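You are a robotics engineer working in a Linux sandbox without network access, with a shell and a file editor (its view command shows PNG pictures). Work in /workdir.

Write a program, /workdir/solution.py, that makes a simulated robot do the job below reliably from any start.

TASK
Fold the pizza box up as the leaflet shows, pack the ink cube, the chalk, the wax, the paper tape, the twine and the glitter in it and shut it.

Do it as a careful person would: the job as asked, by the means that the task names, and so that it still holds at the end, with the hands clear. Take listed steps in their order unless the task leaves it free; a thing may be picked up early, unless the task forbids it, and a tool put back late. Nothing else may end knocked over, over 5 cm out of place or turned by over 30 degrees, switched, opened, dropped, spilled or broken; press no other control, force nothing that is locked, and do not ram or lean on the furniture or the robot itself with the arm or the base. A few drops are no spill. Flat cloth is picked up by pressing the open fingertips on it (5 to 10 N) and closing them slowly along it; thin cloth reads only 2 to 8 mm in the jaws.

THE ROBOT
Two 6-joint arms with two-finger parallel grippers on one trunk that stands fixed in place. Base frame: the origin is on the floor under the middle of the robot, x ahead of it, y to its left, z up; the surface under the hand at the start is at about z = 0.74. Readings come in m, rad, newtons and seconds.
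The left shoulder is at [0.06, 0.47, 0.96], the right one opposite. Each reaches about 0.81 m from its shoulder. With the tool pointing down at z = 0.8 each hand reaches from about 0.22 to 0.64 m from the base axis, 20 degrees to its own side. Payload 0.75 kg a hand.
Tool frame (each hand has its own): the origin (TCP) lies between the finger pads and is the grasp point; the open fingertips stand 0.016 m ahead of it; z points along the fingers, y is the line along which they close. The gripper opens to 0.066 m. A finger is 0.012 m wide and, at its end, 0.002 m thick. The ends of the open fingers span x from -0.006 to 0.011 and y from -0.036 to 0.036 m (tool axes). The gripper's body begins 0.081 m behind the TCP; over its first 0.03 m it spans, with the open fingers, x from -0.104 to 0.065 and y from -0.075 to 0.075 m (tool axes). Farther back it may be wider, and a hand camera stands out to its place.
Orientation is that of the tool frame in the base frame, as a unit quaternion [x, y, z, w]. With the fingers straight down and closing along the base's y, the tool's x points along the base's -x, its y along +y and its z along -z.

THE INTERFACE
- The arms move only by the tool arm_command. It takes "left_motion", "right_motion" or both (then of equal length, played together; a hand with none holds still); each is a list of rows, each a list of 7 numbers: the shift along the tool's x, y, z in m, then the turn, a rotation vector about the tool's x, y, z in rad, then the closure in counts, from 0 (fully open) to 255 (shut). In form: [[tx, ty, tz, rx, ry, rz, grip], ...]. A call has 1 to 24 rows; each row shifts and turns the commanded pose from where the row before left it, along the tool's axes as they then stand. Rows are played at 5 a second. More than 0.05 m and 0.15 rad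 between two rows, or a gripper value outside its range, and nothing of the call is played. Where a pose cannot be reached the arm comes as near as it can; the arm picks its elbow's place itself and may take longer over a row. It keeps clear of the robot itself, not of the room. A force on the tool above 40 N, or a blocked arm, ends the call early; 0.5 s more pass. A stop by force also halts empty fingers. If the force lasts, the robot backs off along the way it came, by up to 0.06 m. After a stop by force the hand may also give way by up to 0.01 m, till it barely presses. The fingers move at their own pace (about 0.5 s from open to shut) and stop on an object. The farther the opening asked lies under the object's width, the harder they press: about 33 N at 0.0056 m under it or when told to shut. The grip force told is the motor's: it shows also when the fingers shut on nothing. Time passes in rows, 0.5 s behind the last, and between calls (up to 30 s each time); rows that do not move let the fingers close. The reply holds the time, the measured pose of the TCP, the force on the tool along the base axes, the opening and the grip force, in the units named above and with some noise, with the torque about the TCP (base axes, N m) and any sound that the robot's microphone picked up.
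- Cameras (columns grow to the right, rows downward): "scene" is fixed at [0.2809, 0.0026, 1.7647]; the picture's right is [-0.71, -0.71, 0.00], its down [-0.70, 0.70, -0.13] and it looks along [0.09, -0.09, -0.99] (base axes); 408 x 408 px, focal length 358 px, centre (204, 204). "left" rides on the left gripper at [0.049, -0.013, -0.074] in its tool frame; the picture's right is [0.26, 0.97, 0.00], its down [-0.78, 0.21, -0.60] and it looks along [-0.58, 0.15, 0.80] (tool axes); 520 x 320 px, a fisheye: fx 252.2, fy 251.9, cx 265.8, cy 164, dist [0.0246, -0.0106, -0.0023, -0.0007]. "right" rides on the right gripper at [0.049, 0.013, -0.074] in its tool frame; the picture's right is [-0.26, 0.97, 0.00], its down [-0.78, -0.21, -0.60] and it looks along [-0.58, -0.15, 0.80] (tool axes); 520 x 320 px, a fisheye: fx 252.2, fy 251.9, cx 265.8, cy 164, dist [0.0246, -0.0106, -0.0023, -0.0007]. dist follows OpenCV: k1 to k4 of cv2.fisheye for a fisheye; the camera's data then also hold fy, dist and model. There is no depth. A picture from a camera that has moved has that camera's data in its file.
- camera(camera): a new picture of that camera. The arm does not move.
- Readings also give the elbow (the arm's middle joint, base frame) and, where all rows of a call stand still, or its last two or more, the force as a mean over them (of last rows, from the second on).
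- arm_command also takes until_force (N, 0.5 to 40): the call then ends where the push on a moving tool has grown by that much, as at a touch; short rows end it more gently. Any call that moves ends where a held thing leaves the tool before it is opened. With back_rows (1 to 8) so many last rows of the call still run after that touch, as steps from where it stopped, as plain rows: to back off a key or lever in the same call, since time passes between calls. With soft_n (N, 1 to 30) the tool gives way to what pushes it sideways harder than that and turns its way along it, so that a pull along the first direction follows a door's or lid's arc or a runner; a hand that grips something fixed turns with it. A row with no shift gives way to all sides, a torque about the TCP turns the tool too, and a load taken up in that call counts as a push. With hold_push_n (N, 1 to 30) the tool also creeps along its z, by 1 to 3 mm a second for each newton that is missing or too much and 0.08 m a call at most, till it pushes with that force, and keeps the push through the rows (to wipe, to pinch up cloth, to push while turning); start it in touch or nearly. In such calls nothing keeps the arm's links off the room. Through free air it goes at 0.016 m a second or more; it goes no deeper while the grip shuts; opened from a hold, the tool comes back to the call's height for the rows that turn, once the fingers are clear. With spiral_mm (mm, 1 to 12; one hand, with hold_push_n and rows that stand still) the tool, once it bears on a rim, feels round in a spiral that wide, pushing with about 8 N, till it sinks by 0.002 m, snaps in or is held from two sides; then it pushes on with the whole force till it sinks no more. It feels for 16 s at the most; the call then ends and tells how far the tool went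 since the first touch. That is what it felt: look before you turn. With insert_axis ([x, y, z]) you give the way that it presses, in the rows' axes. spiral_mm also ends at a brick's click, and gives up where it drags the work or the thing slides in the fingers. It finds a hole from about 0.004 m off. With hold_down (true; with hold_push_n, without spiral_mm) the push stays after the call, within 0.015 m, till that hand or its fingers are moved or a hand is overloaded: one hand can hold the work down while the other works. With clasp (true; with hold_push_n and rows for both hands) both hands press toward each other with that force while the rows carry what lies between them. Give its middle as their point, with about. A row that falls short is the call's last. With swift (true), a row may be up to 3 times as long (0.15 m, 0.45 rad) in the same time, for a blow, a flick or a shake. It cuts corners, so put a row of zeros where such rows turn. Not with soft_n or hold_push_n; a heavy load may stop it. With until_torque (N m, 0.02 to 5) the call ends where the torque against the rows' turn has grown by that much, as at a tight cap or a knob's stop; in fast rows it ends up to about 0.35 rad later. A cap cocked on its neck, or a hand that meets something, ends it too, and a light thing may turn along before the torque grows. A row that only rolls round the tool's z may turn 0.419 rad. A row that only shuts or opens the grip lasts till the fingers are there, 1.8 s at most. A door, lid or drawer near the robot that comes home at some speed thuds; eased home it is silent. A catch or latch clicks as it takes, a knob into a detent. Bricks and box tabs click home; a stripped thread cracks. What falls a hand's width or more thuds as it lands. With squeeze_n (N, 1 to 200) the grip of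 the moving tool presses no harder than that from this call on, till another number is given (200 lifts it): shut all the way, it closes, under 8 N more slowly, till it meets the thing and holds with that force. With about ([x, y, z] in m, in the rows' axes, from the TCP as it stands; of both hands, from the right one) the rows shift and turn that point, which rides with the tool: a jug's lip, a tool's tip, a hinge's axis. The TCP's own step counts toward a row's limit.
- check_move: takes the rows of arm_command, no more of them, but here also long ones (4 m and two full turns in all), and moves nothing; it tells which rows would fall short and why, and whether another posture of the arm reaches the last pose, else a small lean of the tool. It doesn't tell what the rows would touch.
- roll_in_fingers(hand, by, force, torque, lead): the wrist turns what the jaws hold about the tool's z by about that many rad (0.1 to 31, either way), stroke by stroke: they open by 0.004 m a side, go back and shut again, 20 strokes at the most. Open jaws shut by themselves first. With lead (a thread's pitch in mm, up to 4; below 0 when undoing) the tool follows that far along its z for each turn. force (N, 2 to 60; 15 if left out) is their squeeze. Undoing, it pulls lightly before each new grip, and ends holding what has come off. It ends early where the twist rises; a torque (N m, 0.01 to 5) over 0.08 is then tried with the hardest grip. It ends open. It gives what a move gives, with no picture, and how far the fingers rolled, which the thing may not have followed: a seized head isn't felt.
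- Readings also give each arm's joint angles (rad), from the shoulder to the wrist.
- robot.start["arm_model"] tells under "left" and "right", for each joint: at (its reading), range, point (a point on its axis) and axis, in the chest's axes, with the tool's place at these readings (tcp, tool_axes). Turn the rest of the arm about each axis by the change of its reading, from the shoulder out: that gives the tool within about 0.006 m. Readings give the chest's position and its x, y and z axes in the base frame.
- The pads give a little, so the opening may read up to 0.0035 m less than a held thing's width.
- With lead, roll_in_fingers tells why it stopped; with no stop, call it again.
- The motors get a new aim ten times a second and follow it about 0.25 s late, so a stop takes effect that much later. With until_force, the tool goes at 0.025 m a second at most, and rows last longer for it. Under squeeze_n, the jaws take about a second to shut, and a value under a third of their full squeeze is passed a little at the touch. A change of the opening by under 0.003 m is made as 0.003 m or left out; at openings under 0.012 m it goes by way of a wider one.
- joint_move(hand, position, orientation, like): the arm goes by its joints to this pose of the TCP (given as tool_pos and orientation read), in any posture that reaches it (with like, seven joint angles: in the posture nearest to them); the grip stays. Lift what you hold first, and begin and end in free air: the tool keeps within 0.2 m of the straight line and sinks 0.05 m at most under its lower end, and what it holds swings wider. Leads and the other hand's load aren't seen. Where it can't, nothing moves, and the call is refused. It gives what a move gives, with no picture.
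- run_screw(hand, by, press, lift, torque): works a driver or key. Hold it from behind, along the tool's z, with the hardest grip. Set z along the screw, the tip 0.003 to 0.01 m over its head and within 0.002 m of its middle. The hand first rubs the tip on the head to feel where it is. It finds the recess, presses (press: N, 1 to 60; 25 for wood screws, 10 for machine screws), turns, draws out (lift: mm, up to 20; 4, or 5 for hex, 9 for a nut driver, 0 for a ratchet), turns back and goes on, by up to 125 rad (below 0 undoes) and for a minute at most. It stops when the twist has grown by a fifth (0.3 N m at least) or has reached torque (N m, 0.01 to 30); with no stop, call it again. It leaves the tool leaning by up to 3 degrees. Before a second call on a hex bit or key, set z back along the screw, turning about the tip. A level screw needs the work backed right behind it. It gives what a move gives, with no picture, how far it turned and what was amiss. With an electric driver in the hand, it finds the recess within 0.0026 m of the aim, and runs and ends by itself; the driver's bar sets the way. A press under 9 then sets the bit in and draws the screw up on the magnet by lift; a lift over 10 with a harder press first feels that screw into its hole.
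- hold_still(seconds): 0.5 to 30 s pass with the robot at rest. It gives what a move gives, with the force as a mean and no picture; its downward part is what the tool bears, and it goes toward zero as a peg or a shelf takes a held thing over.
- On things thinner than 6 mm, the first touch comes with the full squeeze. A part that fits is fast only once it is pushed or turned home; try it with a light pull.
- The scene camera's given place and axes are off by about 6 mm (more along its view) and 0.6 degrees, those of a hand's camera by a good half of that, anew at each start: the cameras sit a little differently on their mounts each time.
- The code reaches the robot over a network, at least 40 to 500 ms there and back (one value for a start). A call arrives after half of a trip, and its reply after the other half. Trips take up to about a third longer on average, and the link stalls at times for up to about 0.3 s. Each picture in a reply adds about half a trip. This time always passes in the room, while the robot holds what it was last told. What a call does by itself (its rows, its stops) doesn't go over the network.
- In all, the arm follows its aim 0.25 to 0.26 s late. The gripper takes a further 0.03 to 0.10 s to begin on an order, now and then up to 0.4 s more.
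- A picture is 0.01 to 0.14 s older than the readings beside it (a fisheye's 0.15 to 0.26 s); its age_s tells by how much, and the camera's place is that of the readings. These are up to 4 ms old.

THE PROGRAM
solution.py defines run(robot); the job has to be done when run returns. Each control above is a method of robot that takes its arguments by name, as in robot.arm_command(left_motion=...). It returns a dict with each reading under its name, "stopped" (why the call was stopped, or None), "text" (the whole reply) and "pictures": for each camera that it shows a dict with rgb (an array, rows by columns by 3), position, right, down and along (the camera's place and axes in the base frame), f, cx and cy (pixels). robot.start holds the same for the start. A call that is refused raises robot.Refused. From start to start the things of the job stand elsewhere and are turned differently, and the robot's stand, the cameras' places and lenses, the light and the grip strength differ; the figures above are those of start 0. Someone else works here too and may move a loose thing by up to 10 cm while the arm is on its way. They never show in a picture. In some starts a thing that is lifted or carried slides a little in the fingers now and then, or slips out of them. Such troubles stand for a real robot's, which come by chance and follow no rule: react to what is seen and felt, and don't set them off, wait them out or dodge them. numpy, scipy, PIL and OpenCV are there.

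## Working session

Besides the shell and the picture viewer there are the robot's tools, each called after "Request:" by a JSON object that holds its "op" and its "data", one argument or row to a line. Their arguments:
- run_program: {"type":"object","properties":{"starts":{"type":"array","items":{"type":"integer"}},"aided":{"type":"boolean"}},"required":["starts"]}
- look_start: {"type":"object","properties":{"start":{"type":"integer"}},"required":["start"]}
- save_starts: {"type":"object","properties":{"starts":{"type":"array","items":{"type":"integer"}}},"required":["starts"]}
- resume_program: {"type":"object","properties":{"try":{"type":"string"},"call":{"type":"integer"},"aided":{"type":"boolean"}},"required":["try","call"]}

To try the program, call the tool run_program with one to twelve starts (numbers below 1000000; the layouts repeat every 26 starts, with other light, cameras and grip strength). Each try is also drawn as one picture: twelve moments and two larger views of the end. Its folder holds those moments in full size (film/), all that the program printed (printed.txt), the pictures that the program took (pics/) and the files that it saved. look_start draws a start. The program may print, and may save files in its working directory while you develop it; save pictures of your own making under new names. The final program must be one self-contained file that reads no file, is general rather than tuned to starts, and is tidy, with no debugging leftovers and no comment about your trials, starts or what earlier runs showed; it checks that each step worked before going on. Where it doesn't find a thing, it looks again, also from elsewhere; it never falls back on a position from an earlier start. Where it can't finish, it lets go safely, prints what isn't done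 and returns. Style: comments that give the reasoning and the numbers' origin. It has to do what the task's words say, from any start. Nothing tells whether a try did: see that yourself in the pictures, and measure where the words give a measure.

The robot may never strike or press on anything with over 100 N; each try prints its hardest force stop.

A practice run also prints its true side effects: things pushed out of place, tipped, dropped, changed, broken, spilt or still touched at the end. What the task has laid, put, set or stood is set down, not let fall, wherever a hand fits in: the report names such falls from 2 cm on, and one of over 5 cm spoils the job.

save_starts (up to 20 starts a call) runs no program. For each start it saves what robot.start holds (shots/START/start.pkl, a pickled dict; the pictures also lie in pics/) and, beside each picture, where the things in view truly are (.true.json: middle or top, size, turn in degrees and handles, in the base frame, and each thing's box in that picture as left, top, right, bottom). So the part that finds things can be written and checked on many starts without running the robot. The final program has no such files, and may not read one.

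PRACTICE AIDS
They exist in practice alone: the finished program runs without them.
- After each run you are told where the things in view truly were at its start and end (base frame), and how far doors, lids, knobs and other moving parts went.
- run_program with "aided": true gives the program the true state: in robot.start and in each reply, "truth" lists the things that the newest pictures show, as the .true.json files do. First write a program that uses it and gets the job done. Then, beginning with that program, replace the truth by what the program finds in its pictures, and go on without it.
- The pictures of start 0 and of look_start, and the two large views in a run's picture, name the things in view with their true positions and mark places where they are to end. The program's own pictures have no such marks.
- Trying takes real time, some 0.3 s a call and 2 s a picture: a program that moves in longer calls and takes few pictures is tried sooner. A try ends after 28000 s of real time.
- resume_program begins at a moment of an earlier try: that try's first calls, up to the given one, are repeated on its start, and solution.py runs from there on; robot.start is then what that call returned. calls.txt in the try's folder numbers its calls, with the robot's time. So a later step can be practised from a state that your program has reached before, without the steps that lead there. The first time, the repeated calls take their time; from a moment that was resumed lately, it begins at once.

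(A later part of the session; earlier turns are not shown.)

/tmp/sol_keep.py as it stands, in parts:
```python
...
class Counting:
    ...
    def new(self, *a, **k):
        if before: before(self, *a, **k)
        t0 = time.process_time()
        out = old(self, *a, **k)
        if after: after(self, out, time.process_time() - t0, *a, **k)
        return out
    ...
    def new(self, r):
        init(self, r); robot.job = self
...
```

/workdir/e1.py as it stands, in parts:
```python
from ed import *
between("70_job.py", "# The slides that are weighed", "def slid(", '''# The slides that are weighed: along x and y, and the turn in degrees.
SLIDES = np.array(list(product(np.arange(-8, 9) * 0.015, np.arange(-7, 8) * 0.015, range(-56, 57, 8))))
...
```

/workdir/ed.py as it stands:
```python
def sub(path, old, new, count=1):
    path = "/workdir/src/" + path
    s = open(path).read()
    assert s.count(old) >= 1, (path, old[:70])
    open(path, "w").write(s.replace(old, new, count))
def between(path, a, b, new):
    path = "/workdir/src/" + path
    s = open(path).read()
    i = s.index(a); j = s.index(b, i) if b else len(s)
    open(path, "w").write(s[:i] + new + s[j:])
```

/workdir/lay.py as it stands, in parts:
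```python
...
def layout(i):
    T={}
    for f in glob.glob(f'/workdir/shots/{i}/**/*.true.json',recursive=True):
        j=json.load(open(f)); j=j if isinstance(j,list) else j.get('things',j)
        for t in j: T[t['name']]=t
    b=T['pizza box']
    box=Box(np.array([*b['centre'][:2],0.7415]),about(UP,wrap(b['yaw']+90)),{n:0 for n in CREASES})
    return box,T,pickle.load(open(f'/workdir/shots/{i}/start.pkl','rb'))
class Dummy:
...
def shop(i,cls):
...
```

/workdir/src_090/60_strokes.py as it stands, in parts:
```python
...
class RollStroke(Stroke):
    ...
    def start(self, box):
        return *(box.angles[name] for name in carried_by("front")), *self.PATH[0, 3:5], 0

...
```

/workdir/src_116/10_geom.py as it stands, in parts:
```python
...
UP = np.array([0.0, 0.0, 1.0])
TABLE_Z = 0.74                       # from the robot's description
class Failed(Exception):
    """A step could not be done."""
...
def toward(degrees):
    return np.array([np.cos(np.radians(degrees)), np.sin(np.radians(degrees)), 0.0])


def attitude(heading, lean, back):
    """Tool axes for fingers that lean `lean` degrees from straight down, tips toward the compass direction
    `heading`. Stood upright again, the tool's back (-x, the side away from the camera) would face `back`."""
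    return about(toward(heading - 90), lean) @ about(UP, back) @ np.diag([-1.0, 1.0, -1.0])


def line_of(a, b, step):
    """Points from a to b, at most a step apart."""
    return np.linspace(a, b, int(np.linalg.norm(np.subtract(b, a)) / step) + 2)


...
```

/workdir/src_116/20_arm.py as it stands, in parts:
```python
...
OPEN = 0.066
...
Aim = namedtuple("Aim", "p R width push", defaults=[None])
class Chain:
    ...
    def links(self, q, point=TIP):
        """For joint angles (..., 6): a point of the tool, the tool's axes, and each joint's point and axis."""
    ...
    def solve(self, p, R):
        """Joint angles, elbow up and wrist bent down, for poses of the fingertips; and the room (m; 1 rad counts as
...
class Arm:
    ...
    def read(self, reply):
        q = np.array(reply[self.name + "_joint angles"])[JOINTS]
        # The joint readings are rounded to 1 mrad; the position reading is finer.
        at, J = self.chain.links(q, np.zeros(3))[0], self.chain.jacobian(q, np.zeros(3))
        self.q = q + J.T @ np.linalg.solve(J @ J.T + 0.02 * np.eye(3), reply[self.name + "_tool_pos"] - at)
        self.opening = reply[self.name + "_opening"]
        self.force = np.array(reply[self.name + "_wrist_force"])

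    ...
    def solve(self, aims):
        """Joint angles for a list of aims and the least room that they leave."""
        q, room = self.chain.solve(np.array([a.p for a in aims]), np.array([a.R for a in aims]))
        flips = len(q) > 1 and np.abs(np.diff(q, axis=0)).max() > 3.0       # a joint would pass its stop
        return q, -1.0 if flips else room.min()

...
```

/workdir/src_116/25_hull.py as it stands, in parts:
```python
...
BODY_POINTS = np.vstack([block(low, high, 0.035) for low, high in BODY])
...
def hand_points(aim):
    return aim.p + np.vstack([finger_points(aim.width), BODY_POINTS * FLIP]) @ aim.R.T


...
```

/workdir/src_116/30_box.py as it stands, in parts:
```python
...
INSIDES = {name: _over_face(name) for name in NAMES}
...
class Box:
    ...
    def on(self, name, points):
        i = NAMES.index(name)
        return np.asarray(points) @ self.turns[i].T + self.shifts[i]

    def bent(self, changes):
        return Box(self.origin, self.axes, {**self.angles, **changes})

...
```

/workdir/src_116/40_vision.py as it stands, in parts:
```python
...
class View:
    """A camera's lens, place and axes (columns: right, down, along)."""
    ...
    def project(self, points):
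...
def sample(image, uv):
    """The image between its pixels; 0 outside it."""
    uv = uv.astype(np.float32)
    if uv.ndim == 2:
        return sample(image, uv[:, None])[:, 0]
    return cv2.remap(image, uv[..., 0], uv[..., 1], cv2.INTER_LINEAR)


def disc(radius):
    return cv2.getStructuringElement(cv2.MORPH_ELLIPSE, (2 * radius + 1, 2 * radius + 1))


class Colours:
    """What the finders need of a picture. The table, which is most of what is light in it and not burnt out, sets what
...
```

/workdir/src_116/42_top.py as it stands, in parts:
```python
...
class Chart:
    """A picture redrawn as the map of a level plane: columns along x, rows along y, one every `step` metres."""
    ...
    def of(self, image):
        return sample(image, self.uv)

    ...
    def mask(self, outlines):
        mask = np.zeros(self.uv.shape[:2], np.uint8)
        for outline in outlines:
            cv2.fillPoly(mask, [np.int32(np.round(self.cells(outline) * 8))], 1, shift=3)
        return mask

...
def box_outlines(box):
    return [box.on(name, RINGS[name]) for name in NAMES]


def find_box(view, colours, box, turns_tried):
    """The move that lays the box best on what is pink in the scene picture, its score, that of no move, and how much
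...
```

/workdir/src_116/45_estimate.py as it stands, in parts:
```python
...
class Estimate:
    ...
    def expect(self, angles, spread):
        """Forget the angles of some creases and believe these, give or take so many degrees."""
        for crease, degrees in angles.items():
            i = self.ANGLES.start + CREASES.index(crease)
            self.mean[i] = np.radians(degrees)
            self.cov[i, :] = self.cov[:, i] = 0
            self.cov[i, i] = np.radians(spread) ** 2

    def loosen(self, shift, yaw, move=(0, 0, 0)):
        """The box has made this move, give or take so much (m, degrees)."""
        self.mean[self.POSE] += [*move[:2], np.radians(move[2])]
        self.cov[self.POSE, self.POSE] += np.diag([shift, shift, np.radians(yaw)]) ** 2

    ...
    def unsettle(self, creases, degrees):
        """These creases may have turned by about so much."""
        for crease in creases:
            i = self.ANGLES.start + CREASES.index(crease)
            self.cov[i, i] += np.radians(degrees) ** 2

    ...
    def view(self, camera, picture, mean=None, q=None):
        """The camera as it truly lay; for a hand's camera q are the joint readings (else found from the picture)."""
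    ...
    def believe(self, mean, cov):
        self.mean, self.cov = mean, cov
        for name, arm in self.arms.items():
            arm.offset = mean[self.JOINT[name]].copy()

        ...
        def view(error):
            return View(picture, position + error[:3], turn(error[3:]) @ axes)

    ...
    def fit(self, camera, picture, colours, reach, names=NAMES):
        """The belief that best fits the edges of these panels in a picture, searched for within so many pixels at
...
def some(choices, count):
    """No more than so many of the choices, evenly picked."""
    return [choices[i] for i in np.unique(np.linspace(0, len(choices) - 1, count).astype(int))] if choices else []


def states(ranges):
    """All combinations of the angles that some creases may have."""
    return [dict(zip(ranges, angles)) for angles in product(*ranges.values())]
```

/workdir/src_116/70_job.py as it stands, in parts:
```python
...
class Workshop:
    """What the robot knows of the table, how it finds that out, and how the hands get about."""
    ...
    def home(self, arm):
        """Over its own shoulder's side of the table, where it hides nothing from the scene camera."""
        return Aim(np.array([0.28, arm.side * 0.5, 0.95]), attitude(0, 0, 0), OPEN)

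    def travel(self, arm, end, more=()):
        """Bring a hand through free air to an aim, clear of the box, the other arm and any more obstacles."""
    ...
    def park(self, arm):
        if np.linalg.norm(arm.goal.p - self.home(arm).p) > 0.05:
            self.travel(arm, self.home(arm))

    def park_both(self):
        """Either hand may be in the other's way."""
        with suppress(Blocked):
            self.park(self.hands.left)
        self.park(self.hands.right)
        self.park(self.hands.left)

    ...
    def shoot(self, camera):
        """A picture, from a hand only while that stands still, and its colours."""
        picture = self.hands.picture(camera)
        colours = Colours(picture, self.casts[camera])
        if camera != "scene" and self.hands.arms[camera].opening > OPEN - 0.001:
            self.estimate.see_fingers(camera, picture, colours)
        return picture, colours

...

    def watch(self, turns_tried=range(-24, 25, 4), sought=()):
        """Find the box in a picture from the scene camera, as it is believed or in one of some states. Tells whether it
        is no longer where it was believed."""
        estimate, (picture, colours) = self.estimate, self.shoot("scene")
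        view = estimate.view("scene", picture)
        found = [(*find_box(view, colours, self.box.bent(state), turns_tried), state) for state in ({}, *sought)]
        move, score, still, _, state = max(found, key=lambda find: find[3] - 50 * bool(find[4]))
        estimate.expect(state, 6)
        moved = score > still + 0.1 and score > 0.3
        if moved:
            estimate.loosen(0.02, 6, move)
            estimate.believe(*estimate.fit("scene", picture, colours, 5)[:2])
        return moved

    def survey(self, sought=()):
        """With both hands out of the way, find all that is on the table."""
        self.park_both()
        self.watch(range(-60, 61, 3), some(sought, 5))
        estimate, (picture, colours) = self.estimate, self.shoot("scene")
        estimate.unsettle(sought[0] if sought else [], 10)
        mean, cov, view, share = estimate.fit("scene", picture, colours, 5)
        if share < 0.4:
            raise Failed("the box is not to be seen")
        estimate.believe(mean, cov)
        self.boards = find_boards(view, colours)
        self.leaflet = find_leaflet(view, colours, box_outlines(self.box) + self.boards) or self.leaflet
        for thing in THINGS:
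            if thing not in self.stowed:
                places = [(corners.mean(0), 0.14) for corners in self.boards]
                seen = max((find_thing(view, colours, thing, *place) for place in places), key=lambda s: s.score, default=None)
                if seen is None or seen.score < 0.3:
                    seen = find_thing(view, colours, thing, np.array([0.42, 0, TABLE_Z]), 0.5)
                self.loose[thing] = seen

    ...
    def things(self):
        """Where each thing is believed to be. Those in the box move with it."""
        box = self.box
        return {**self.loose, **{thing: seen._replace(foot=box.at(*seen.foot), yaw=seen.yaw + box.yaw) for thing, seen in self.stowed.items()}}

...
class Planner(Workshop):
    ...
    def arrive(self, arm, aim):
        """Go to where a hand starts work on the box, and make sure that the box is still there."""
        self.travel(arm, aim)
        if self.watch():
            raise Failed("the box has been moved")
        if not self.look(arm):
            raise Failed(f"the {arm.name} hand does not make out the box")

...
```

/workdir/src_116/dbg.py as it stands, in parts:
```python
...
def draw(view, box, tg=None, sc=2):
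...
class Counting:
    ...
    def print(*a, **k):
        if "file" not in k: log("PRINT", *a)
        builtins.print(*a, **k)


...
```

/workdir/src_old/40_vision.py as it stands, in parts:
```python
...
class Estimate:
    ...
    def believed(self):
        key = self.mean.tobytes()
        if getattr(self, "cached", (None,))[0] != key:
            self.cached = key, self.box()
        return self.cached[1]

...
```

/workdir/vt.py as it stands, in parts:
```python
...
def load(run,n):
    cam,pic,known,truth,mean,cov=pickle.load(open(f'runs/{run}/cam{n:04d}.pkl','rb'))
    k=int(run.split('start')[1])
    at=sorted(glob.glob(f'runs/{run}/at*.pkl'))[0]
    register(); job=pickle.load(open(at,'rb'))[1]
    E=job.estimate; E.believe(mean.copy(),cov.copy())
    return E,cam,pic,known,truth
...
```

```bash
cd /workdir && ls runs/116_start66/pics | grep png | wc -l && tail -32 runs/116_start66/calls.txt | cut -c1-110 && sed -n 255,350p src/80_fold.py
```

```text
135
588 1537.7 s arm_command
589 1539.2 s arm_command
590 1545.0 s arm_command
591 1546.8 s arm_command
592 1549.6 s arm_command
593 1549.9 s camera
594 1551.8 s arm_command
595 1558.0 s arm_command
596 1562.9 s arm_command
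597 1565.2 s arm_command
598 1567.6 s arm_command
599 1569.3 s arm_command
600 1571.0 s arm_command
601 1572.7 s arm_command
602 1574.4 s arm_command
603 1576.1 s arm_command
604 1578.3 s arm_command
605 1580.2 s arm_command
606 1582.0 s arm_command
607 1583.8 s arm_command
608 1585.5 s arm_command
609 1587.2 s arm_command
610 1590.1 s hold_still
611 1591.8 s arm_command
612 1597.5 s arm_command
613 1601.0 s arm_command
614 1601.4 s camera
615 1604.1 s arm_command
616 1606.2 s arm_command
617 1607.3 s arm_command
618 1613.0 s arm_command
619 1614.1 s arm_command
            raise Failed("the fingers missed the wing")
        hands.follow({arm: [stroke.aim(box, a) for a in np.linspace(start, stroke.end, 32)]})
        hands.wait(2)
        hands.follow({arm: [stroke.aim(box, a) for a in np.linspace(stroke.end, 50, 12)] + [stroke.aim(box, 50, 0.03)]}, rest=2)
        hands.move(arm, backed(arm.goal, 0.04), backed(arm.goal._replace(width=OPEN), 0.06), rest=1, squeeze_n=200)
        self.estimate.expect({"lid": 0}, 3)
        self.estimate.unsettle(["wing" + arm.mark, "back ear+", "back ear-"], 3)
        self.estimate.loosen(0.005, 3)
        self.measure(OPENED, arm)

    def lid_strokes(self):
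        return LidStroke.options(self.arms, "back", 90, (0, -20, 20))

    def lower_lid(self, stroke, hold):
        """Stand the back wall up and bend the lid down till its flap is about to pass over the front wall."""
        hands, arm, other, box = self.hands, stroke.arm, self.hands.other(stroke.arm), self.box
        self.park(arm)
        self.travel(other, hold[0])
        self.look(other)
        self.press(other, box.carry(hold, self.box)[1])
        self.arrive(arm, stroke.outline(self.box)[0])
        box = self.box
        start = box.angles["back"], box.angles["lid"]
        hands.move(arm, stroke.aim(box, *start, off=0.015), step=0.015)
        hands.move(arm, stroke.aim(box, *start), step=0.005)
        nodes = np.r_[np.linspace(start, (90, start[1]), 9)[1:], np.linspace((90, start[1]), (90, 45), 17)[1:]]
        hands.follow({arm: [stroke.aim(box, *node, 2) for node in nodes]})
        lifted = raised(other.goal, 0.004)
        hands.follow({other: [other.goal, lifted] + line(lifted, backed(other.goal, 0.08))})
        hands.follow({arm: [stroke.aim(box, 90, a, 2) for a in np.linspace(45, stroke.LOWERED, 9)[1:]]}, rest=1)
        self.estimate.expect({"back": 89, "lid": stroke.LOWERED}, 3)
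        self.estimate.loosen(0.006, 2)
        self.look(arm)

    def tuck_lid(self):
        hands, plan = self.hands, self.arrange(self.lid_strokes())
        stroke, arm, other = plan.stroke, plan.stroke.arm, hands.other(plan.stroke.arm)
        self.tried[stroke.manner] += 1
        self.lower_lid(stroke, plan.box.carry(plan.helps[0], self.box))
        box, ahead = self.box, self.box.axes[:, 0]
        hands.move(arm, stroke.jig(box, *stroke.TUCK[0]), step=0.004)
        above, clear, stop = plan.box.carry(plan.helps[1], box)
        self.travel(other, above)
        hands.follow({other: line(above, clear, 0.015) + line(clear, stop, 0.003)})
        for aims in stages(partial(stroke.jig, box), stroke.TUCK, 4):
            hands.rub({arm: aims, other: [stop._replace(push=-max(0, aim.push @ ahead) * ahead) for aim in aims]})
        # A flap that has missed the way in stands on the front wall and keeps the lid from following.
        if arm.now.p[2] - arm.goal.p[2] < 0.005:
            hands.rub({arm: [stroke.on_lid(box, *stroke.CLOSE[0])]}, rest=2)
            for aims in stages(partial(stroke.on_lid, box), stroke.CLOSE, 4):
                hands.rub({arm: aims})
            hands.wait(2)
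        hands.move(other, clear, raised(clear, 0.08))
        self.park(other)
        self.leave_lid(arm)

    def press_lid(self):
        """Press a lid home whose flap is in."""
        box, best = self.box, (NO_ROOM, None)
        for arm in self.arms:
            spots = [(abs(y) / 300, "lid", 205, y) for y in (0, -30, 30)]
            total, aims = roomiest(arm, holds(box.bent({"back": 89, "lid": 92}), arm, spots, 10), self.clutter(), best[0])
            best = (total, arm, aims) if aims else best
        if best[1] is None:
            raise NoRoom("no hand reaches the lid")
        _, arm, (_, down) = best
        self.park(self.hands.other(arm))
        self.arrive(arm, raised(down._replace(width=OPEN), 0.07))
        down, = box.carry([down], self.box)
        self.hands.move(arm, raised(down, 0.03), rest=2)
        self.hands.move(arm, raised(down, 0.008), step=0.004)
        self.press(arm, down)
        self.hands.wait(2)
        self.leave_lid(arm)

    def leave_lid(self, arm):
        """A lid that has not stayed follows the finger up, so the hand rises till it is over the open lid's edge."""
        here = arm.goal
        self.hands.follow({arm: line(here, raised(here, 0.02), 0.004) + line(raised(here, 0.02), raised(here._replace(width=OPEN), 0.14))}, rest=2)
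        self.estimate.loosen(0.005, 3)
        self.measure(SHUT + UNSHUT, arm)

    def flap_in(self):
        """Nothing else would keep the lid so far down."""
        return self.box.angles["back"] + self.box.angles["lid"] > 164

    def shut_lid(self):
        self.let_go()
        if not self.flap_in():
            self.tuck_lid()
        if self.flap_in() and not self.is_shut():
            self.press_lid()

    def is_shut(self):
        """Level is 180 degrees; pressed home, the lid sinks some 3 more."""
        return self.box.angles["back"] + self.box.angles["lid"] > 177
```

```bash
cd /workdir && python3 -c "
from PIL import Image
fs=['runs/110_start57/pics/000_scene.png','runs/110_start57/pics/003_scene.png','shots/1039/pics/000_scene.png','shots/1068/pics/000_scene.png']
im=Image.new('RGB',(1224,1224))
for i,f in enumerate(fs): im.paste(Image.open(f).resize((612,612),Image.LANCZOS),(i%2*612,i//2*612))
im.save('odd2.png')"
```

```text
(no output)
```

View /workdir/odd2.png

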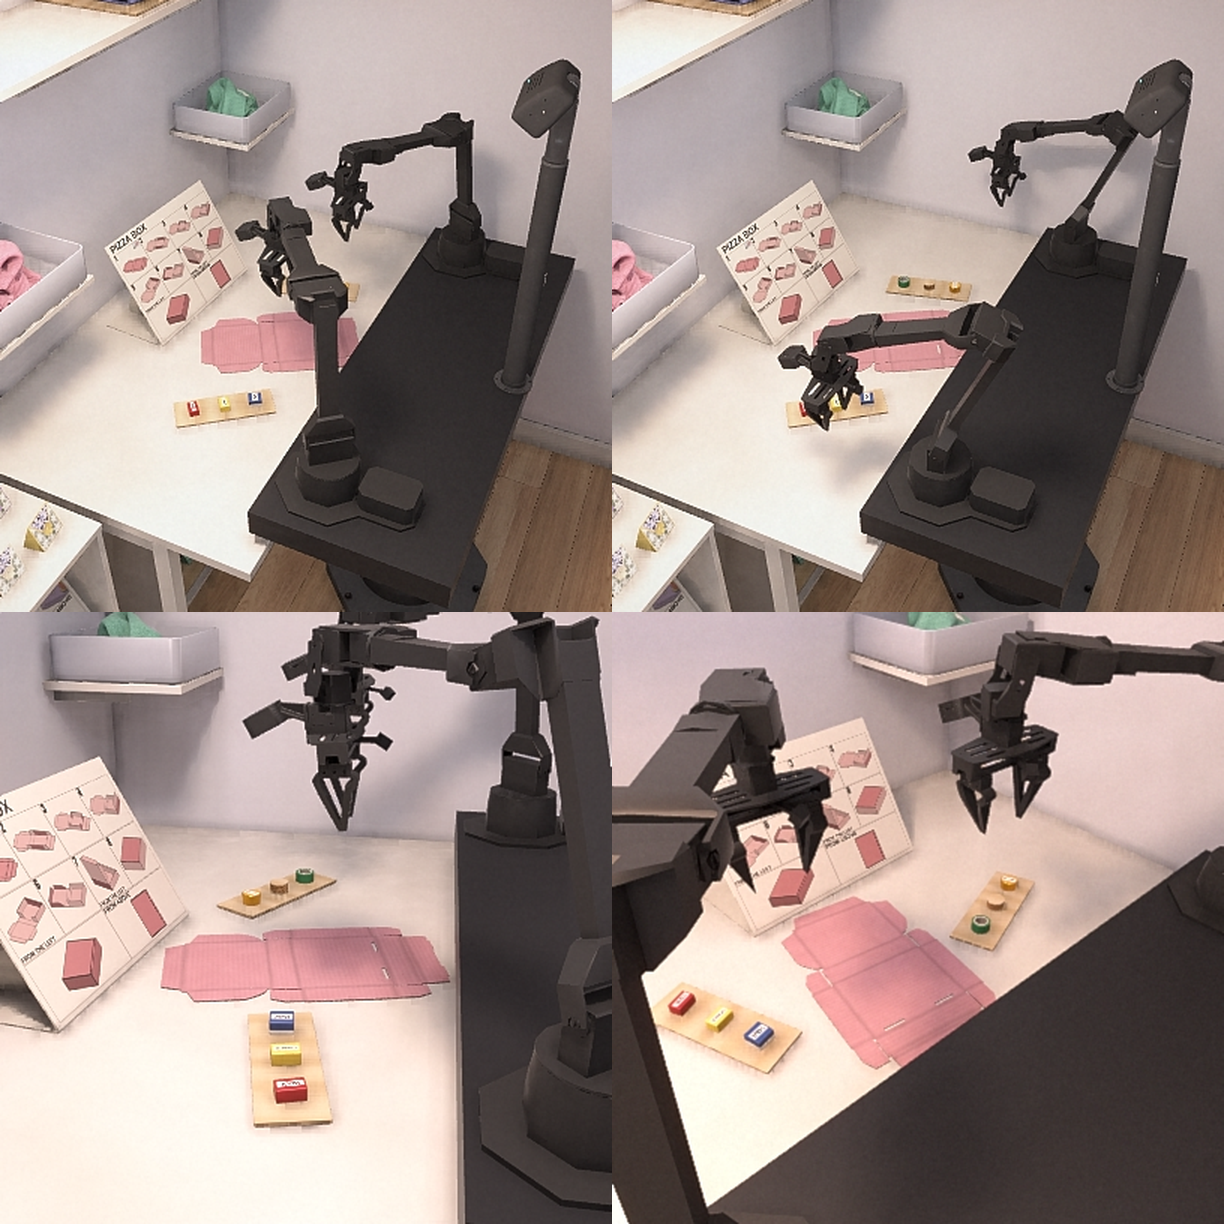

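```bash
cd /workdir && export OMP_NUM_THREADS=1 OPENBLAS_NUM_THREADS=1 && cat > obl.py <<'E'
from lay import *
from PIL import Image
def pic_of(base):
    j=json.load(open(base+'.json')); j['rgb']=np.array(Image.open(base+'.png').convert('RGB')); return j
a,b=pic_of('runs/110_start57/pics/000_scene'),pic_of('runs/110_start57/pics/003_scene')
m=dict(a); m['rgb']=np.maximum(a['rgb'],b['rgb'])
out=[]
for name,L,pic in (('57s',5,a),('57m',5,m),('1039',1039,pic_of('shots/1039/pics/000_scene')),('1068',1068,pic_of('shots/1068/pics/000_scene'))):
    box,T,s=layout(L); W=Workshop(Dummy(s)); W.park_both=lambda:None; W.hands.picture=lambda c:pic
    ref=shop(L%26,Workshop)
    try:
        W.survey()
    except Failed as e: print(name,e)
    C=Colours(pic,[]); v=W.estimate.view('scene',pic)
    tp=sample(C.pink,v.project(box.on('floor',INSIDES['floor']) if 'floor' in INSIDES else box.on('lid',INSIDES['lid'])))
    print(name,'cast',np.round(W.casts['scene'][0],2).tolist(),'pink %.2f'%np.median(tp),'err',np.r_[(W.box.origin-box.origin)[:2]*1000,W.box.yaw-box.yaw],'boards',[(c.mean(0)[:2]*1000).round() for c in W.boards],[(c.mean(0)[:2]*1000).round() for c in ref.boards])
    print('   leaflet',W.leaflet and (np.array(W.leaflet)[:,:2]*1000).round().tolist(),(np.array(ref.leaflet)[:,:2]*1000).round().tolist())
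    print('  ',[(t.name,round(float(x.score),2),((x.foot-ref.things[t].foot)[:2]*1000).round().tolist()) for t,x in W.things.items()])
    im=draw(v,W.box,None,2)
    for c in W.boards+([np.array(W.leaflet)] if W.leaflet else []): cv2.polylines(im,[np.int32(v.project(c)*2)],True,(0,200,0),1)
    im[cv2.resize(C.free,None,fx=2,fy=2)<0.5]+=np.uint8([60,0,0])
    out.append(cv2.resize(im,(612,612),interpolation=cv2.INTER_AREA))
cv2.imwrite('odd3.png',np.vstack([np.hstack(out[:2]),np.hstack(out[2:])]))
E
python3 obl.py
```

```text
57s cast [1.0700000524520874, 1.0, 0.9900000095367432] pink 0.33 err [11.1 -1.1  0.9] boards [array([423., 282.])] [array([417., 280.]), array([ 421., -275.])]
   leaflet [[674.0, -494.0], [674.0, 142.0]] [[645.0, -309.0], [680.0, 195.0]]
   [('ink cube', 0.71, [9.0, 3.0]), ('chalk', 0.91, [7.0, -4.0]), ('wax', 0.5, [8.0, 6.0]), ('paper tape', 0.0, [-578.0, -247.0]), ('twine', 0.78, [-91.0, 512.0]), ('glitter', 0.95, [57.0, 603.0])]
57m cast [1.0700000524520874, 1.0, 0.9800000190734863] pink 0.31 err [ 9.8 -0.6  1.1] boards [array([420., 285.]), array([ 432., -267.])] [array([417., 280.]), array([ 421., -275.])]
   leaflet [[754.0, -533.0], [593.0, 114.0]] [[645.0, -309.0], [680.0, 195.0]]
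   [('ink cube', 0.73, [7.0, 3.0]), ('chalk', 0.85, [11.0, 0.0]), ('wax', 0.48, [6.0, 5.0]), ('paper tape', 0.43, [-0.0, 17.0]), ('twine', 0.87, [101.0, 60.0]), ('glitter', 0.94, [56.0, 604.0])]
1039 cast [1.100000023841858, 1.0, 1.0] pink 0.33 err [ 7.4 -1.6  0.2] boards [array([381., 270.]), array([ 501., -282.])] [array([378., 266.]), array([ 493., -297.])]
   leaflet [[593.0, -550.0], [690.0, 244.0]] [[620.0, -208.0], [684.0, 313.0]]
   [('ink cube', 0.65, [7.0, -2.0]), ('chalk', 0.93, [6.0, -2.0]), ('wax', 0.62, [5.0, -1.0]), ('paper tape', 0.65, [10.0, 8.0]), ('twine', 0.82, [10.0, 1.0]), ('glitter', 0.99, [1.0, 36.0])]
1068 cast [1.1399999856948853, 1.0, 0.9700000286102295] pink 0.34 err [ 4.1 -5.7 -0. ] boards [array([ 399., -249.]), array([474., 288.])] [array([473., 292.]), array([ 396., -244.])]
   leaflet [[690.0, -417.0], [641.0, 144.0]] [[658.0, -277.0], [613.0, 239.0]]
   [('ink cube', 0.83, [3.0, -3.0]), ('chalk', 0.83, [-14.0, 21.0]), ('wax', 0.61, [4.0, -5.0]), ('paper tape', 0.42, [5.0, -5.0]), ('twine', 0.8, [6.0, 44.0]), ('glitter', 0.99, [-10.0, 14.0])]
```

View /workdir/odd3.png

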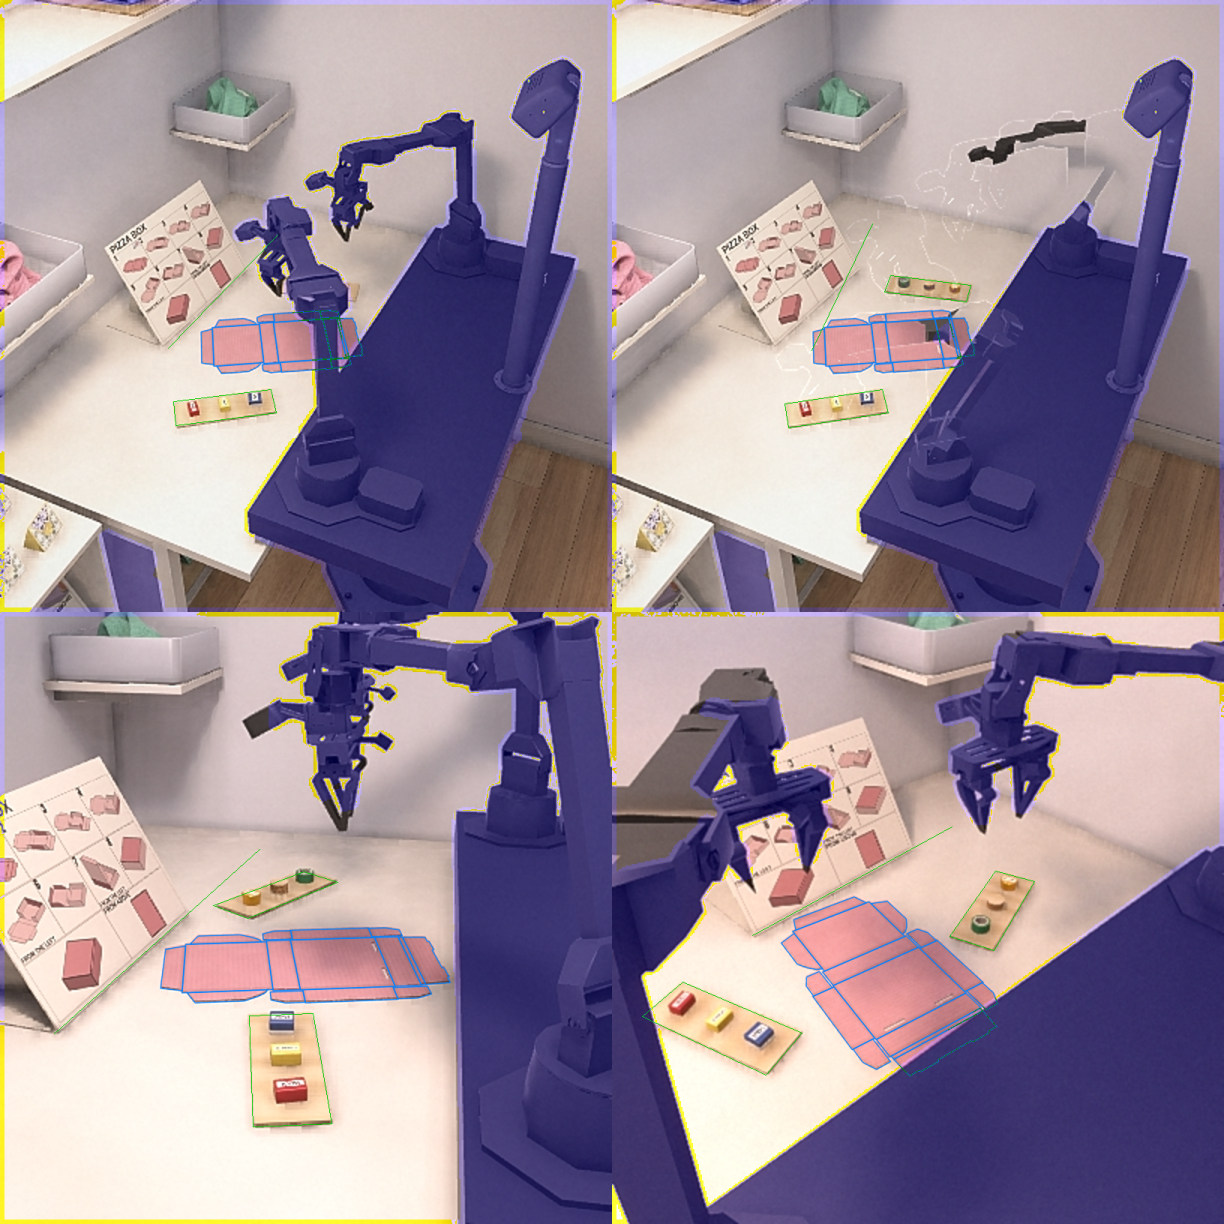

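```bash
cd /workdir && export OMP_NUM_THREADS=1 OPENBLAS_NUM_THREADS=1 && cat > homes.py <<'E'
from lay import *
box,T,s=layout(0); W=Workshop(Dummy(s))
area=np.array([(x,y,TABLE_Z) for x in np.arange(0.2,0.68,0.03) for y in np.arange(-0.39,0.4,0.03)])
def hidden(arm,aim,eye):
    q,room=arm.solve([aim]); j=arm.chain.links(q[0])[2]
    pts=np.vstack([line_of(a,b,0.02) for a,b in ((j[0],j[1]),(j[1],j[2]),(j[2],j[4]),(j[4],aim.p))]+[hand_points(aim)[-len(BODY_POINTS):]])
    rays=area-eye; rays/=np.linalg.norm(rays,axis=1)[:,None]
    to=pts-eye; d=np.linalg.norm(np.cross(to[:,None],rays),axis=-1)
    rad=np.r_[np.full(len(pts)-len(BODY_POINTS),0.04),np.full(len(BODY_POINTS),0.015)]
    return ((d<rad[:,None])&(to@rays.T>0)).any(0).mean(),room,j[2]
for eye in ([-0.39,1.55,2.14],[0.22,1.12,1.30],[-0.16,0.45,1.41],[0.14,0.31,1.89],[-0.07,0.38,2.2],[0.28,0,1.76],[0.3,0.37,1.7]):
    eye=np.array(eye); arm=W.hands.left; res=[]
    for p in product((0.2,0.28,0.36,0.44,0.52),(0.2,0.3,0.4,0.5,0.6),(0.9,0.95,1.05,1.15,1.22)):
        aim=Aim(np.array(p),attitude(0,0,0),OPEN); h,room,el=hidden(arm,aim,eye)
        if room>0.01: res.append((round(h,2),p))
    print(eye,'home',round(hidden(arm,W.home(arm),eye)[0],2),'start',round(hidden(arm,arm.now,eye)[0],2)); print('    ',sorted(res)[:7]); print('   y=.5',sorted(r for r in res if r[1][1]==0.5)[:5])
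E
python3 homes.py
```

```text
[-0.4  1.6  2.1] home 0.47 start 0.28
     [(np.float64(0.19), (0.2, 0.2, 1.15)), (np.float64(0.19), (0.52, 0.3, 1.05)), (np.float64(0.19), (0.52, 0.6, 1.05)), (np.float64(0.2), (0.52, 0.5, 1.05)), (np.float64(0.21), (0.52, 0.4, 1.05)), (np.float64(0.21), (0.52, 0.6, 0.95)), (np.float64(0.22), (0.28, 0.2, 1.15))]
   y=.5 [(np.float64(0.2), (0.52, 0.5, 1.05)), (np.float64(0.23), (0.52, 0.5, 0.95)), (np.float64(0.25), (0.52, 0.5, 0.9)), (np.float64(0.28), (0.44, 0.5, 1.05)), (np.float64(0.31), (0.36, 0.5, 1.15))]
[0.2 1.1 1.3] home 0.45 start 0.0
     [(np.float64(0.0), (0.2, 0.2, 1.05)), (np.float64(0.0), (0.2, 0.2, 1.15)), (np.float64(0.0), (0.2, 0.3, 1.05)), (np.float64(0.0), (0.2, 0.3, 1.15)), (np.float64(0.0), (0.2, 0.6, 1.15)), (np.float64(0.0), (0.28, 0.2, 1.05)), (np.float64(0.0), (0.28, 0.2, 1.15))]
   y=.5 [(np.float64(0.0), (0.28, 0.5, 1.15)), (np.float64(0.0), (0.36, 0.5, 1.15)), (np.float64(0.0), (0.52, 0.5, 1.05)), (np.float64(0.03), (0.52, 0.5, 0.95)), (np.float64(0.06), (0.2, 0.5, 1.05))]
[-0.2  0.5  1.4] home 0.06 start 0.24
     [(np.float64(0.0), (0.28, 0.4, 1.15)), (np.float64(0.0), (0.36, 0.5, 1.15)), (np.float64(0.0), (0.36, 0.6, 0.9)), (np.float64(0.0), (0.36, 0.6, 0.95)), (np.float64(0.0), (0.36, 0.6, 1.05)), (np.float64(0.0), (0.36, 0.6, 1.15)), (np.float64(0.0), (0.44, 0.5, 0.9))]
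   y=.5 [(np.float64(0.0), (0.36, 0.5, 1.15)), (np.float64(0.0), (0.44, 0.5, 0.9)), (np.float64(0.0), (0.44, 0.5, 0.95)), (np.float64(0.0), (0.44, 0.5, 1.05)), (np.float64(0.0), (0.52, 0.5, 0.9))]
[0.1 0.3 1.9] home 0.0 start 0.26
     [(np.float64(0.0), (0.2, 0.5, 0.9)), (np.float64(0.0), (0.2, 0.5, 0.95)), (np.float64(0.0), (0.2, 0.5, 1.05)), (np.float64(0.0), (0.2, 0.6, 0.9)), (np.float64(0.0), (0.2, 0.6, 0.95)), (np.float64(0.0), (0.2, 0.6, 1.05)), (np.float64(0.0), (0.2, 0.6, 1.15))]
   y=.5 [(np.float64(0.0), (0.2, 0.5, 0.9)), (np.float64(0.0), (0.2, 0.5, 0.95)), (np.float64(0.0), (0.2, 0.5, 1.05)), (np.float64(0.0), (0.28, 0.5, 0.9)), (np.float64(0.0), (0.28, 0.5, 0.95))]
[-0.1  0.4  2.2] home 0.0 start 0.25
     [(np.float64(0.0), (0.2, 0.5, 0.9)), (np.float64(0.0), (0.2, 0.5, 0.95)), (np.float64(0.0), (0.2, 0.5, 1.05)), (np.float64(0.0), (0.2, 0.6, 0.9)), (np.float64(0.0), (0.2, 0.6, 0.95)), (np.float64(0.0), (0.2, 0.6, 1.05)), (np.float64(0.0), (0.2, 0.6, 1.15))]
   y=.5 [(np.float64(0.0), (0.2, 0.5, 0.9)), (np.float64(0.0), (0.2, 0.5, 0.95)), (np.float64(0.0), (0.2, 0.5, 1.05)), (np.float64(0.0), (0.28, 0.5, 0.9)), (np.float64(0.0), (0.28, 0.5, 0.95))]
[0.3 0.  1.8] home 0.0 start 0.2
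     [(np.float64(0.0), (0.2, 0.3, 1.05)), (np.float64(0.0), (0.2, 0.3, 1.15)), (np.float64(0.0), (0.2, 0.4, 0.9)), (np.float64(0.0), (0.2, 0.4, 0.95)), (np.float64(0.0), (0.2, 0.4, 1.05)), (np.float64(0.0), (0.2, 0.5, 0.9)), (np.float64(0.0), (0.2, 0.5, 0.95))]
   y=.5 [(np.float64(0.0), (0.2, 0.5, 0.9)), (np.float64(0.0), (0.2, 0.5, 0.95)), (np.float64(0.0), (0.2, 0.5, 1.05)), (np.float64(0.0), (0.28, 0.5, 0.9)), (np.float64(0.0), (0.28, 0.5, 0.95))]
[0.3 0.4 1.7] home 0.0 start 0.28
     [(np.float64(0.0), (0.2, 0.5, 0.9)), (np.float64(0.0), (0.2, 0.5, 0.95)), (np.float64(0.0), (0.2, 0.5, 1.05)), (np.float64(0.0), (0.2, 0.6, 0.9)), (np.float64(0.0), (0.2, 0.6, 0.95)), (np.float64(0.0), (0.2, 0.6, 1.05)), (np.float64(0.0), (0.2, 0.6, 1.15))]
   y=.5 [(np.float64(0.0), (0.2, 0.5, 0.9)), (np.float64(0.0), (0.2, 0.5, 0.95)), (np.float64(0.0), (0.2, 0.5, 1.05)), (np.float64(0.0), (0.28, 0.5, 0.9)), (np.float64(0.0), (0.28, 0.5, 0.95))]
```

```bash
cd /workdir && export OMP_NUM_THREADS=1 OPENBLAS_NUM_THREADS=1 && cat > /tmp/e.py <<'E'
import sys; sys.path.insert(0,'/workdir')
from ed import *
between("70_job.py", "    def watch(self, turns_tried", "        self.boards = find_boards", '''    def watch(self, picture, colours, turns_tried=range(-24, 25, 4), sought=()):
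        """Find the box in a picture from the scene camera, as it is believed or in one of some states. Tells whether it
        is no longer where it was believed."""
        estimate, view = self.estimate, self.estimate.view("scene", picture)
        found = [(*find_box(view, colours, self.box.bent(state), turns_tried), state) for state in ({}, *sought)]
        move, score, still, _, state = max(found, key=lambda find: find[3] - 50 * bool(find[4]))
        estimate.expect(state, 6)
        moved = score > still + 0.1 and score > 0.3
        if moved:
            estimate.loosen(0.02, 6, move)
            estimate.believe(*estimate.fit("scene", picture, colours, 5)[:2])
        return moved

    def overview(self):
        """A picture from the scene camera with the hands out of the way, and its colours. A camera that stands off to
        one side has that side's arm before it in any posture; what that hides is taken from a second picture."""
        self.park_both()
        picture = self.hands.picture("scene")
        for arm in self.arms:
            if arm.side * picture["position"][1] > 0.4:
                self.travel(arm, self.home(arm)._replace(p=np.array([0.34, arm.side * 0.16, 1.03])))
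                both = picture["rgb"], self.hands.picture("scene")["rgb"]
                first, second = (cv2.erode(rgb.mean(-1), disc(3)) for rgb in both)
                picture = {**picture, "rgb": np.where((first > 0.6 * second)[..., None], *both)}
                self.park(arm)
        return picture, Colours(picture, self.casts["scene"])

    def survey(self, sought=()):
        """Find all that is on the table."""
        estimate, (picture, colours) = self.estimate, self.overview()
        self.watch(picture, colours, range(-60, 61, 3), some(sought, 5))
        estimate.unsettle(sought[0] if sought else [], 10)
        mean, cov, view, share = estimate.fit("scene", picture, colours, 5)
        if share < 0.4:
            raise Failed("the box is not to be seen")
        estimate.believe(mean, cov)
''')
sub("70_job.py", "        if self.watch():", '        if self.watch(*self.shoot("scene")):')
E
cat ed.py; python3 /tmp/e.py; grep -n "watch" src/*.py fake*.py; sed -n '/def survey/,/def things/p' src/70_job.py
```

```text
def sub(path, old, new, count=1):
    path = "/workdir/src/" + path
    s = open(path).read()
    assert s.count(old) >= 1, (path, old[:70])
    open(path, "w").write(s.replace(old, new, count))
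def between(path, a, b, new):
    path = "/workdir/src/" + path
    s = open(path).read()
    i = s.index(a); j = s.index(b, i) if b else len(s)
    open(path, "w").write(s[:i] + new + s[j:])
src/70_job.py:142:    def watch(self, picture, colours, turns_tried=range(-24, 25, 4), sought=()):
src/70_job.py:172:        self.watch(picture, colours, range(-60, 61, 3), some(sought, 5))
src/70_job.py:428:        if self.watch(*self.shoot("scene")):
src/dbg.py:136:    _wrap(Workshop, "watch", lambda W, out, dt, *a: out and log(_n(W), "watch: MOVED", _pose(W.box), err(W)))
fake.py:31:    def watch(s,*a): s.hands.robot.n+=1; return False
    def survey(self, sought=()):
        """Find all that is on the table."""
        estimate, (picture, colours) = self.estimate, self.overview()
        self.watch(picture, colours, range(-60, 61, 3), some(sought, 5))
        estimate.unsettle(sought[0] if sought else [], 10)
        mean, cov, view, share = estimate.fit("scene", picture, colours, 5)
        if share < 0.4:
            raise Failed("the box is not to be seen")
        estimate.believe(mean, cov)
        self.boards = find_boards(view, colours)
        self.leaflet = find_leaflet(view, colours, box_outlines(self.box) + self.boards) or self.leaflet
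        for thing in THINGS:
            if thing not in self.stowed:
                places = [(corners.mean(0), 0.14) for corners in self.boards]
                seen = max((find_thing(view, colours, thing, *place) for place in places), key=lambda s: s.score, default=None)
                if seen is None or seen.score < 0.3:
                    seen = find_thing(view, colours, thing, np.array([0.42, 0, TABLE_Z]), 0.5)
                self.loose[thing] = seen

    @property
    def things(self):
```

```bash
cd /workdir && export OMP_NUM_THREADS=1 OPENBLAS_NUM_THREADS=1 && cat > leaf2.py <<'E'
from lay import *
from PIL import Image
def parts_of(view, colours, known):
    chart = Chart(view)
    lines = cv2.morphologyEx(colours.light, cv2.MORPH_BLACKHAT, disc(2)) / colours.light
    unknown = (cv2.dilate(chart.mask(known), disc(3)) == 0) & (chart.points[..., 0] > 0.5)
    ink = unknown & (chart.of(lines * colours.free) > 0.06)
    parts = cv2.connectedComponents(cv2.dilate(np.uint8(ink), disc(6)))[1]
    sheet = unknown & (parts == np.bincount(parts[ink], minlength=1).argmax())
    strokes, drawings = chart.points[sheet & ink], chart.points[sheet & (chart.of(colours.pink * colours.free) > 0.25)]
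    if len(strokes) < 500 or len(drawings) < 100: return None
    skew = max(range(-30, 31), key=lambda a: (np.bincount(np.int32(strokes @ toward(a) / 0.004)) ** 2).sum())
    back, along = toward(skew), toward(skew + 90)
    foot = np.percentile(drawings @ back, 0.3) - 0.022
    low=strokes[strokes@back<foot+0.06]
    return skew, round(foot*1000), (np.percentile(strokes @ along, [0, 100])*1000).round(), (np.percentile(low @ along, [0, 100])*1000).round()
import glob,re
def pic_of(base):
    j=json.load(open(base+'.json')); j['rgb']=np.array(Image.open(base+'.png').convert('RGB')); return j
items=[(int(re.search(r'start(\d+)',d)[1]), sorted(glob.glob(d+'/pics/*scene.png'))[1][:-4]) for d in sorted(glob.glob('runs/116_*')+glob.glob('runs/110_*'))]+[(s,f'shots/{s}/pics/000_scene') for s in (1039,1068)]+[(57,'runs/110_start57/pics/000_scene')]
for s,base in sorted(items,key=lambda p:p[0]%26):
    ref=shop(s%26,Workshop); pic=pic_of(base); C=Colours(pic,[]); v=View(pic)
    print(s,s%26,np.round(pic['position'],1),parts_of(v,C,box_outlines(ref.box)+ref.boards))
E
python3 leaf2.py
```

```text
52 0 [0.2 0.  1.8] (-13, 675, array([-162.,  336.]), array([-137.,  278.]))
53 1 [ 0.1 -0.1  2. ] (10, 732, array([-290.,  178.]), array([-290.,  127.]))
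54 2 [ 0.3 -0.3  1.7] (5, 603, array([-338.,  202.]), array([-334.,   77.]))
1068 2 [-0.2  0.4  1.4] (5, 646, array([-463.,   94.]), array([-383.,   94.]))
55 3 [0.2 0.1 1.8] (-9, 668, array([-184.,  325.]), array([-152.,  285.]))
56 4 [0.3 0.1 1.7] (-10, 691, array([-11., 458.]), array([ -7., 249.]))
57 5 [-0.4  1.6  2.1] (0, 689, array([-491.,  127.]), array([-293.,  127.]))
57 5 [-0.4  1.6  2.1] (0, 689, array([-491.,  127.]), array([-293.,  127.]))
58 6 [ 0.3 -0.2  1.7] (11, 648, array([-454.,   36.]), array([-448.,  -56.]))
59 7 [ 0.1 -0.2  1.8] (-13, 695, array([-191.,  278.]), array([-191.,  220.]))
60 8 [ 0.2 -0.3  2. ] (2, 693, array([-177.,  336.]), array([-177.,  263.]))
61 9 [ 0.2 -0.2  1.7] (2, 674, array([-222.,  291.]), array([-222.,  190.]))
62 10 [ 0. -0.  2.] (-9, 624, array([-150.,  331.]), array([-146.,  287.]))
63 11 [0.3 0.  1.7] (-3, 655, array([-308.,  205.]), array([-257.,  182.]))
64 12 [ 0.  -0.1  2.1] (-11, 620, array([ -6., 520.]), array([ -6., 413.]))
65 13 [0.2 0.1 1.7] (-7, 633, array([-174.,  342.]), array([-143.,  299.]))
66 14 [ 0.3 -0.1  1.7] (-9, 711, array([-71., 410.]), array([-71., 339.]))
67 15 [ 0.1 -0.1  1.7] (2, 639, array([-277.,  221.]), array([-266.,  147.]))
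68 16 [ 0.2 -0.1  1.9] (5, 742, array([-451.,   -7.]), array([-449.,  -25.]))
69 17 [ 0.2 -0.1  1.8] (0, 695, array([-245.,  277.]), array([-107.,  205.]))
70 18 [ 0.3 -0.1  1.7] (1, 649, array([-381.,  121.]), array([-356.,   85.]))
71 19 [ 0.2 -0.3  1.7] (7, 711, array([-492.,  -18.]), array([-490.,  -52.]))
72 20 [ 0.2 -0.2  1.7] (5, 640, array([-177.,  367.]), array([-177.,  274.]))
73 21 [ 0.2 -0.1  1.7] (-2, 686, array([-122.,  393.]), array([-122.,  321.]))
1039 25 [0.2 1.1 1.3] (-7, 658, array([-402.,  330.]), array([-87., 330.]))
```

```bash
cd /workdir && export OMP_NUM_THREADS=1 OPENBLAS_NUM_THREADS=1 && python3 - <<'E'
s=open('leaf2.py').read()
s=s.replace("    low=strokes","""    out=[]
    for lean in (0.35,0.5,0.65,0.8):
        n=back-lean*UP; rays=strokes-view.position
        P=view.position+rays*((foot-lean*TABLE_Z-view.position@n)/(rays@n))[:,None]
        e=np.percentile(P@along,[0,100])*1000; out.append((int(e.mean()),int(e[1]-e[0])))
    return skew,round(foot*1000),out
    low=strokes""")
open('leaf2.py','w').write(s)
E
python3 leaf2.py
```

```text
52 0 [0.2 0.  1.8] (-13, 675, [(83, 420), (84, 424), (85, 429), (86, 433)])
53 1 [ 0.1 -0.1  2. ] (10, 732, [(-76, 421), (-75, 424), (-74, 427), (-72, 431)])
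54 2 [ 0.3 -0.3  1.7] (5, 603, [(-136, 393), (-133, 401), (-128, 412), (-122, 425)])
1068 2 [-0.2  0.4  1.4] (5, 646, [(-118, 439), (-120, 443), (-123, 447), (-125, 450)])
55 3 [0.2 0.1 1.8] (-9, 668, [(72, 419), (74, 426), (75, 432), (77, 436)])
56 4 [0.3 0.1 1.7] (-10, 691, [(202, 406), (205, 412), (207, 418), (209, 423)])
57 5 [-0.4  1.6  2.1] (0, 689, [(-8, 587), (-16, 568), (-27, 561), (-41, 565)])
57 5 [-0.4  1.6  2.1] (0, 689, [(-8, 587), (-16, 568), (-27, 561), (-41, 565)])
58 6 [ 0.3 -0.2  1.7] (11, 648, [(-234, 416), (-231, 421), (-229, 427), (-227, 432)])
59 7 [ 0.1 -0.2  1.8] (-13, 695, [(20, 418), (23, 424), (25, 428), (27, 432)])
60 8 [ 0.2 -0.3  2. ] (2, 693, [(28, 414), (35, 427), (40, 438), (44, 446)])
61 9 [ 0.2 -0.2  1.7] (2, 674, [(-15, 414), (-12, 420), (-7, 429), (-3, 437)])
62 10 [ 0. -0.  2.] (-9, 624, [(67, 421), (67, 422), (68, 423), (70, 429)])
63 11 [0.3 0.  1.7] (-3, 655, [(-34, 417), (-34, 420), (-35, 423), (-34, 428)])
64 12 [ 0.  -0.1  2.1] (-11, 620, [(208, 441), (213, 448), (217, 455), (221, 462)])
65 13 [0.2 0.1 1.7] (-7, 633, [(77, 420), (77, 424), (78, 428), (80, 434)])
66 14 [ 0.3 -0.1  1.7] (-9, 711, [(134, 413), (138, 421), (142, 428), (144, 433)])
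67 15 [ 0.1 -0.1  1.7] (2, 639, [(-57, 407), (-55, 412), (-53, 418), (-50, 424)])
68 16 [ 0.2 -0.1  1.9] (5, 742, [(-229, 423), (-229, 426), (-229, 427), (-229, 429)])
69 17 [ 0.2 -0.1  1.8] (0, 695, [(-16, 428), (-12, 440), (-9, 449), (-7, 456)])
70 18 [ 0.3 -0.1  1.7] (1, 649, [(-138, 421), (-138, 424), (-137, 427), (-135, 433)])
71 19 [ 0.2 -0.3  1.7] (7, 711, [(-273, 419), (-273, 421), (-271, 425), (-269, 429)])
72 20 [ 0.2 -0.2  1.7] (5, 640, [(29, 418), (32, 422), (36, 429), (40, 438)])
73 21 [ 0.2 -0.1  1.7] (-2, 686, [(85, 415), (91, 427), (96, 437), (100, 445)])
1039 25 [0.2 1.1 1.3] (-7, 658, [(158, 488), (155, 481), (149, 481), (139, 491)])
```

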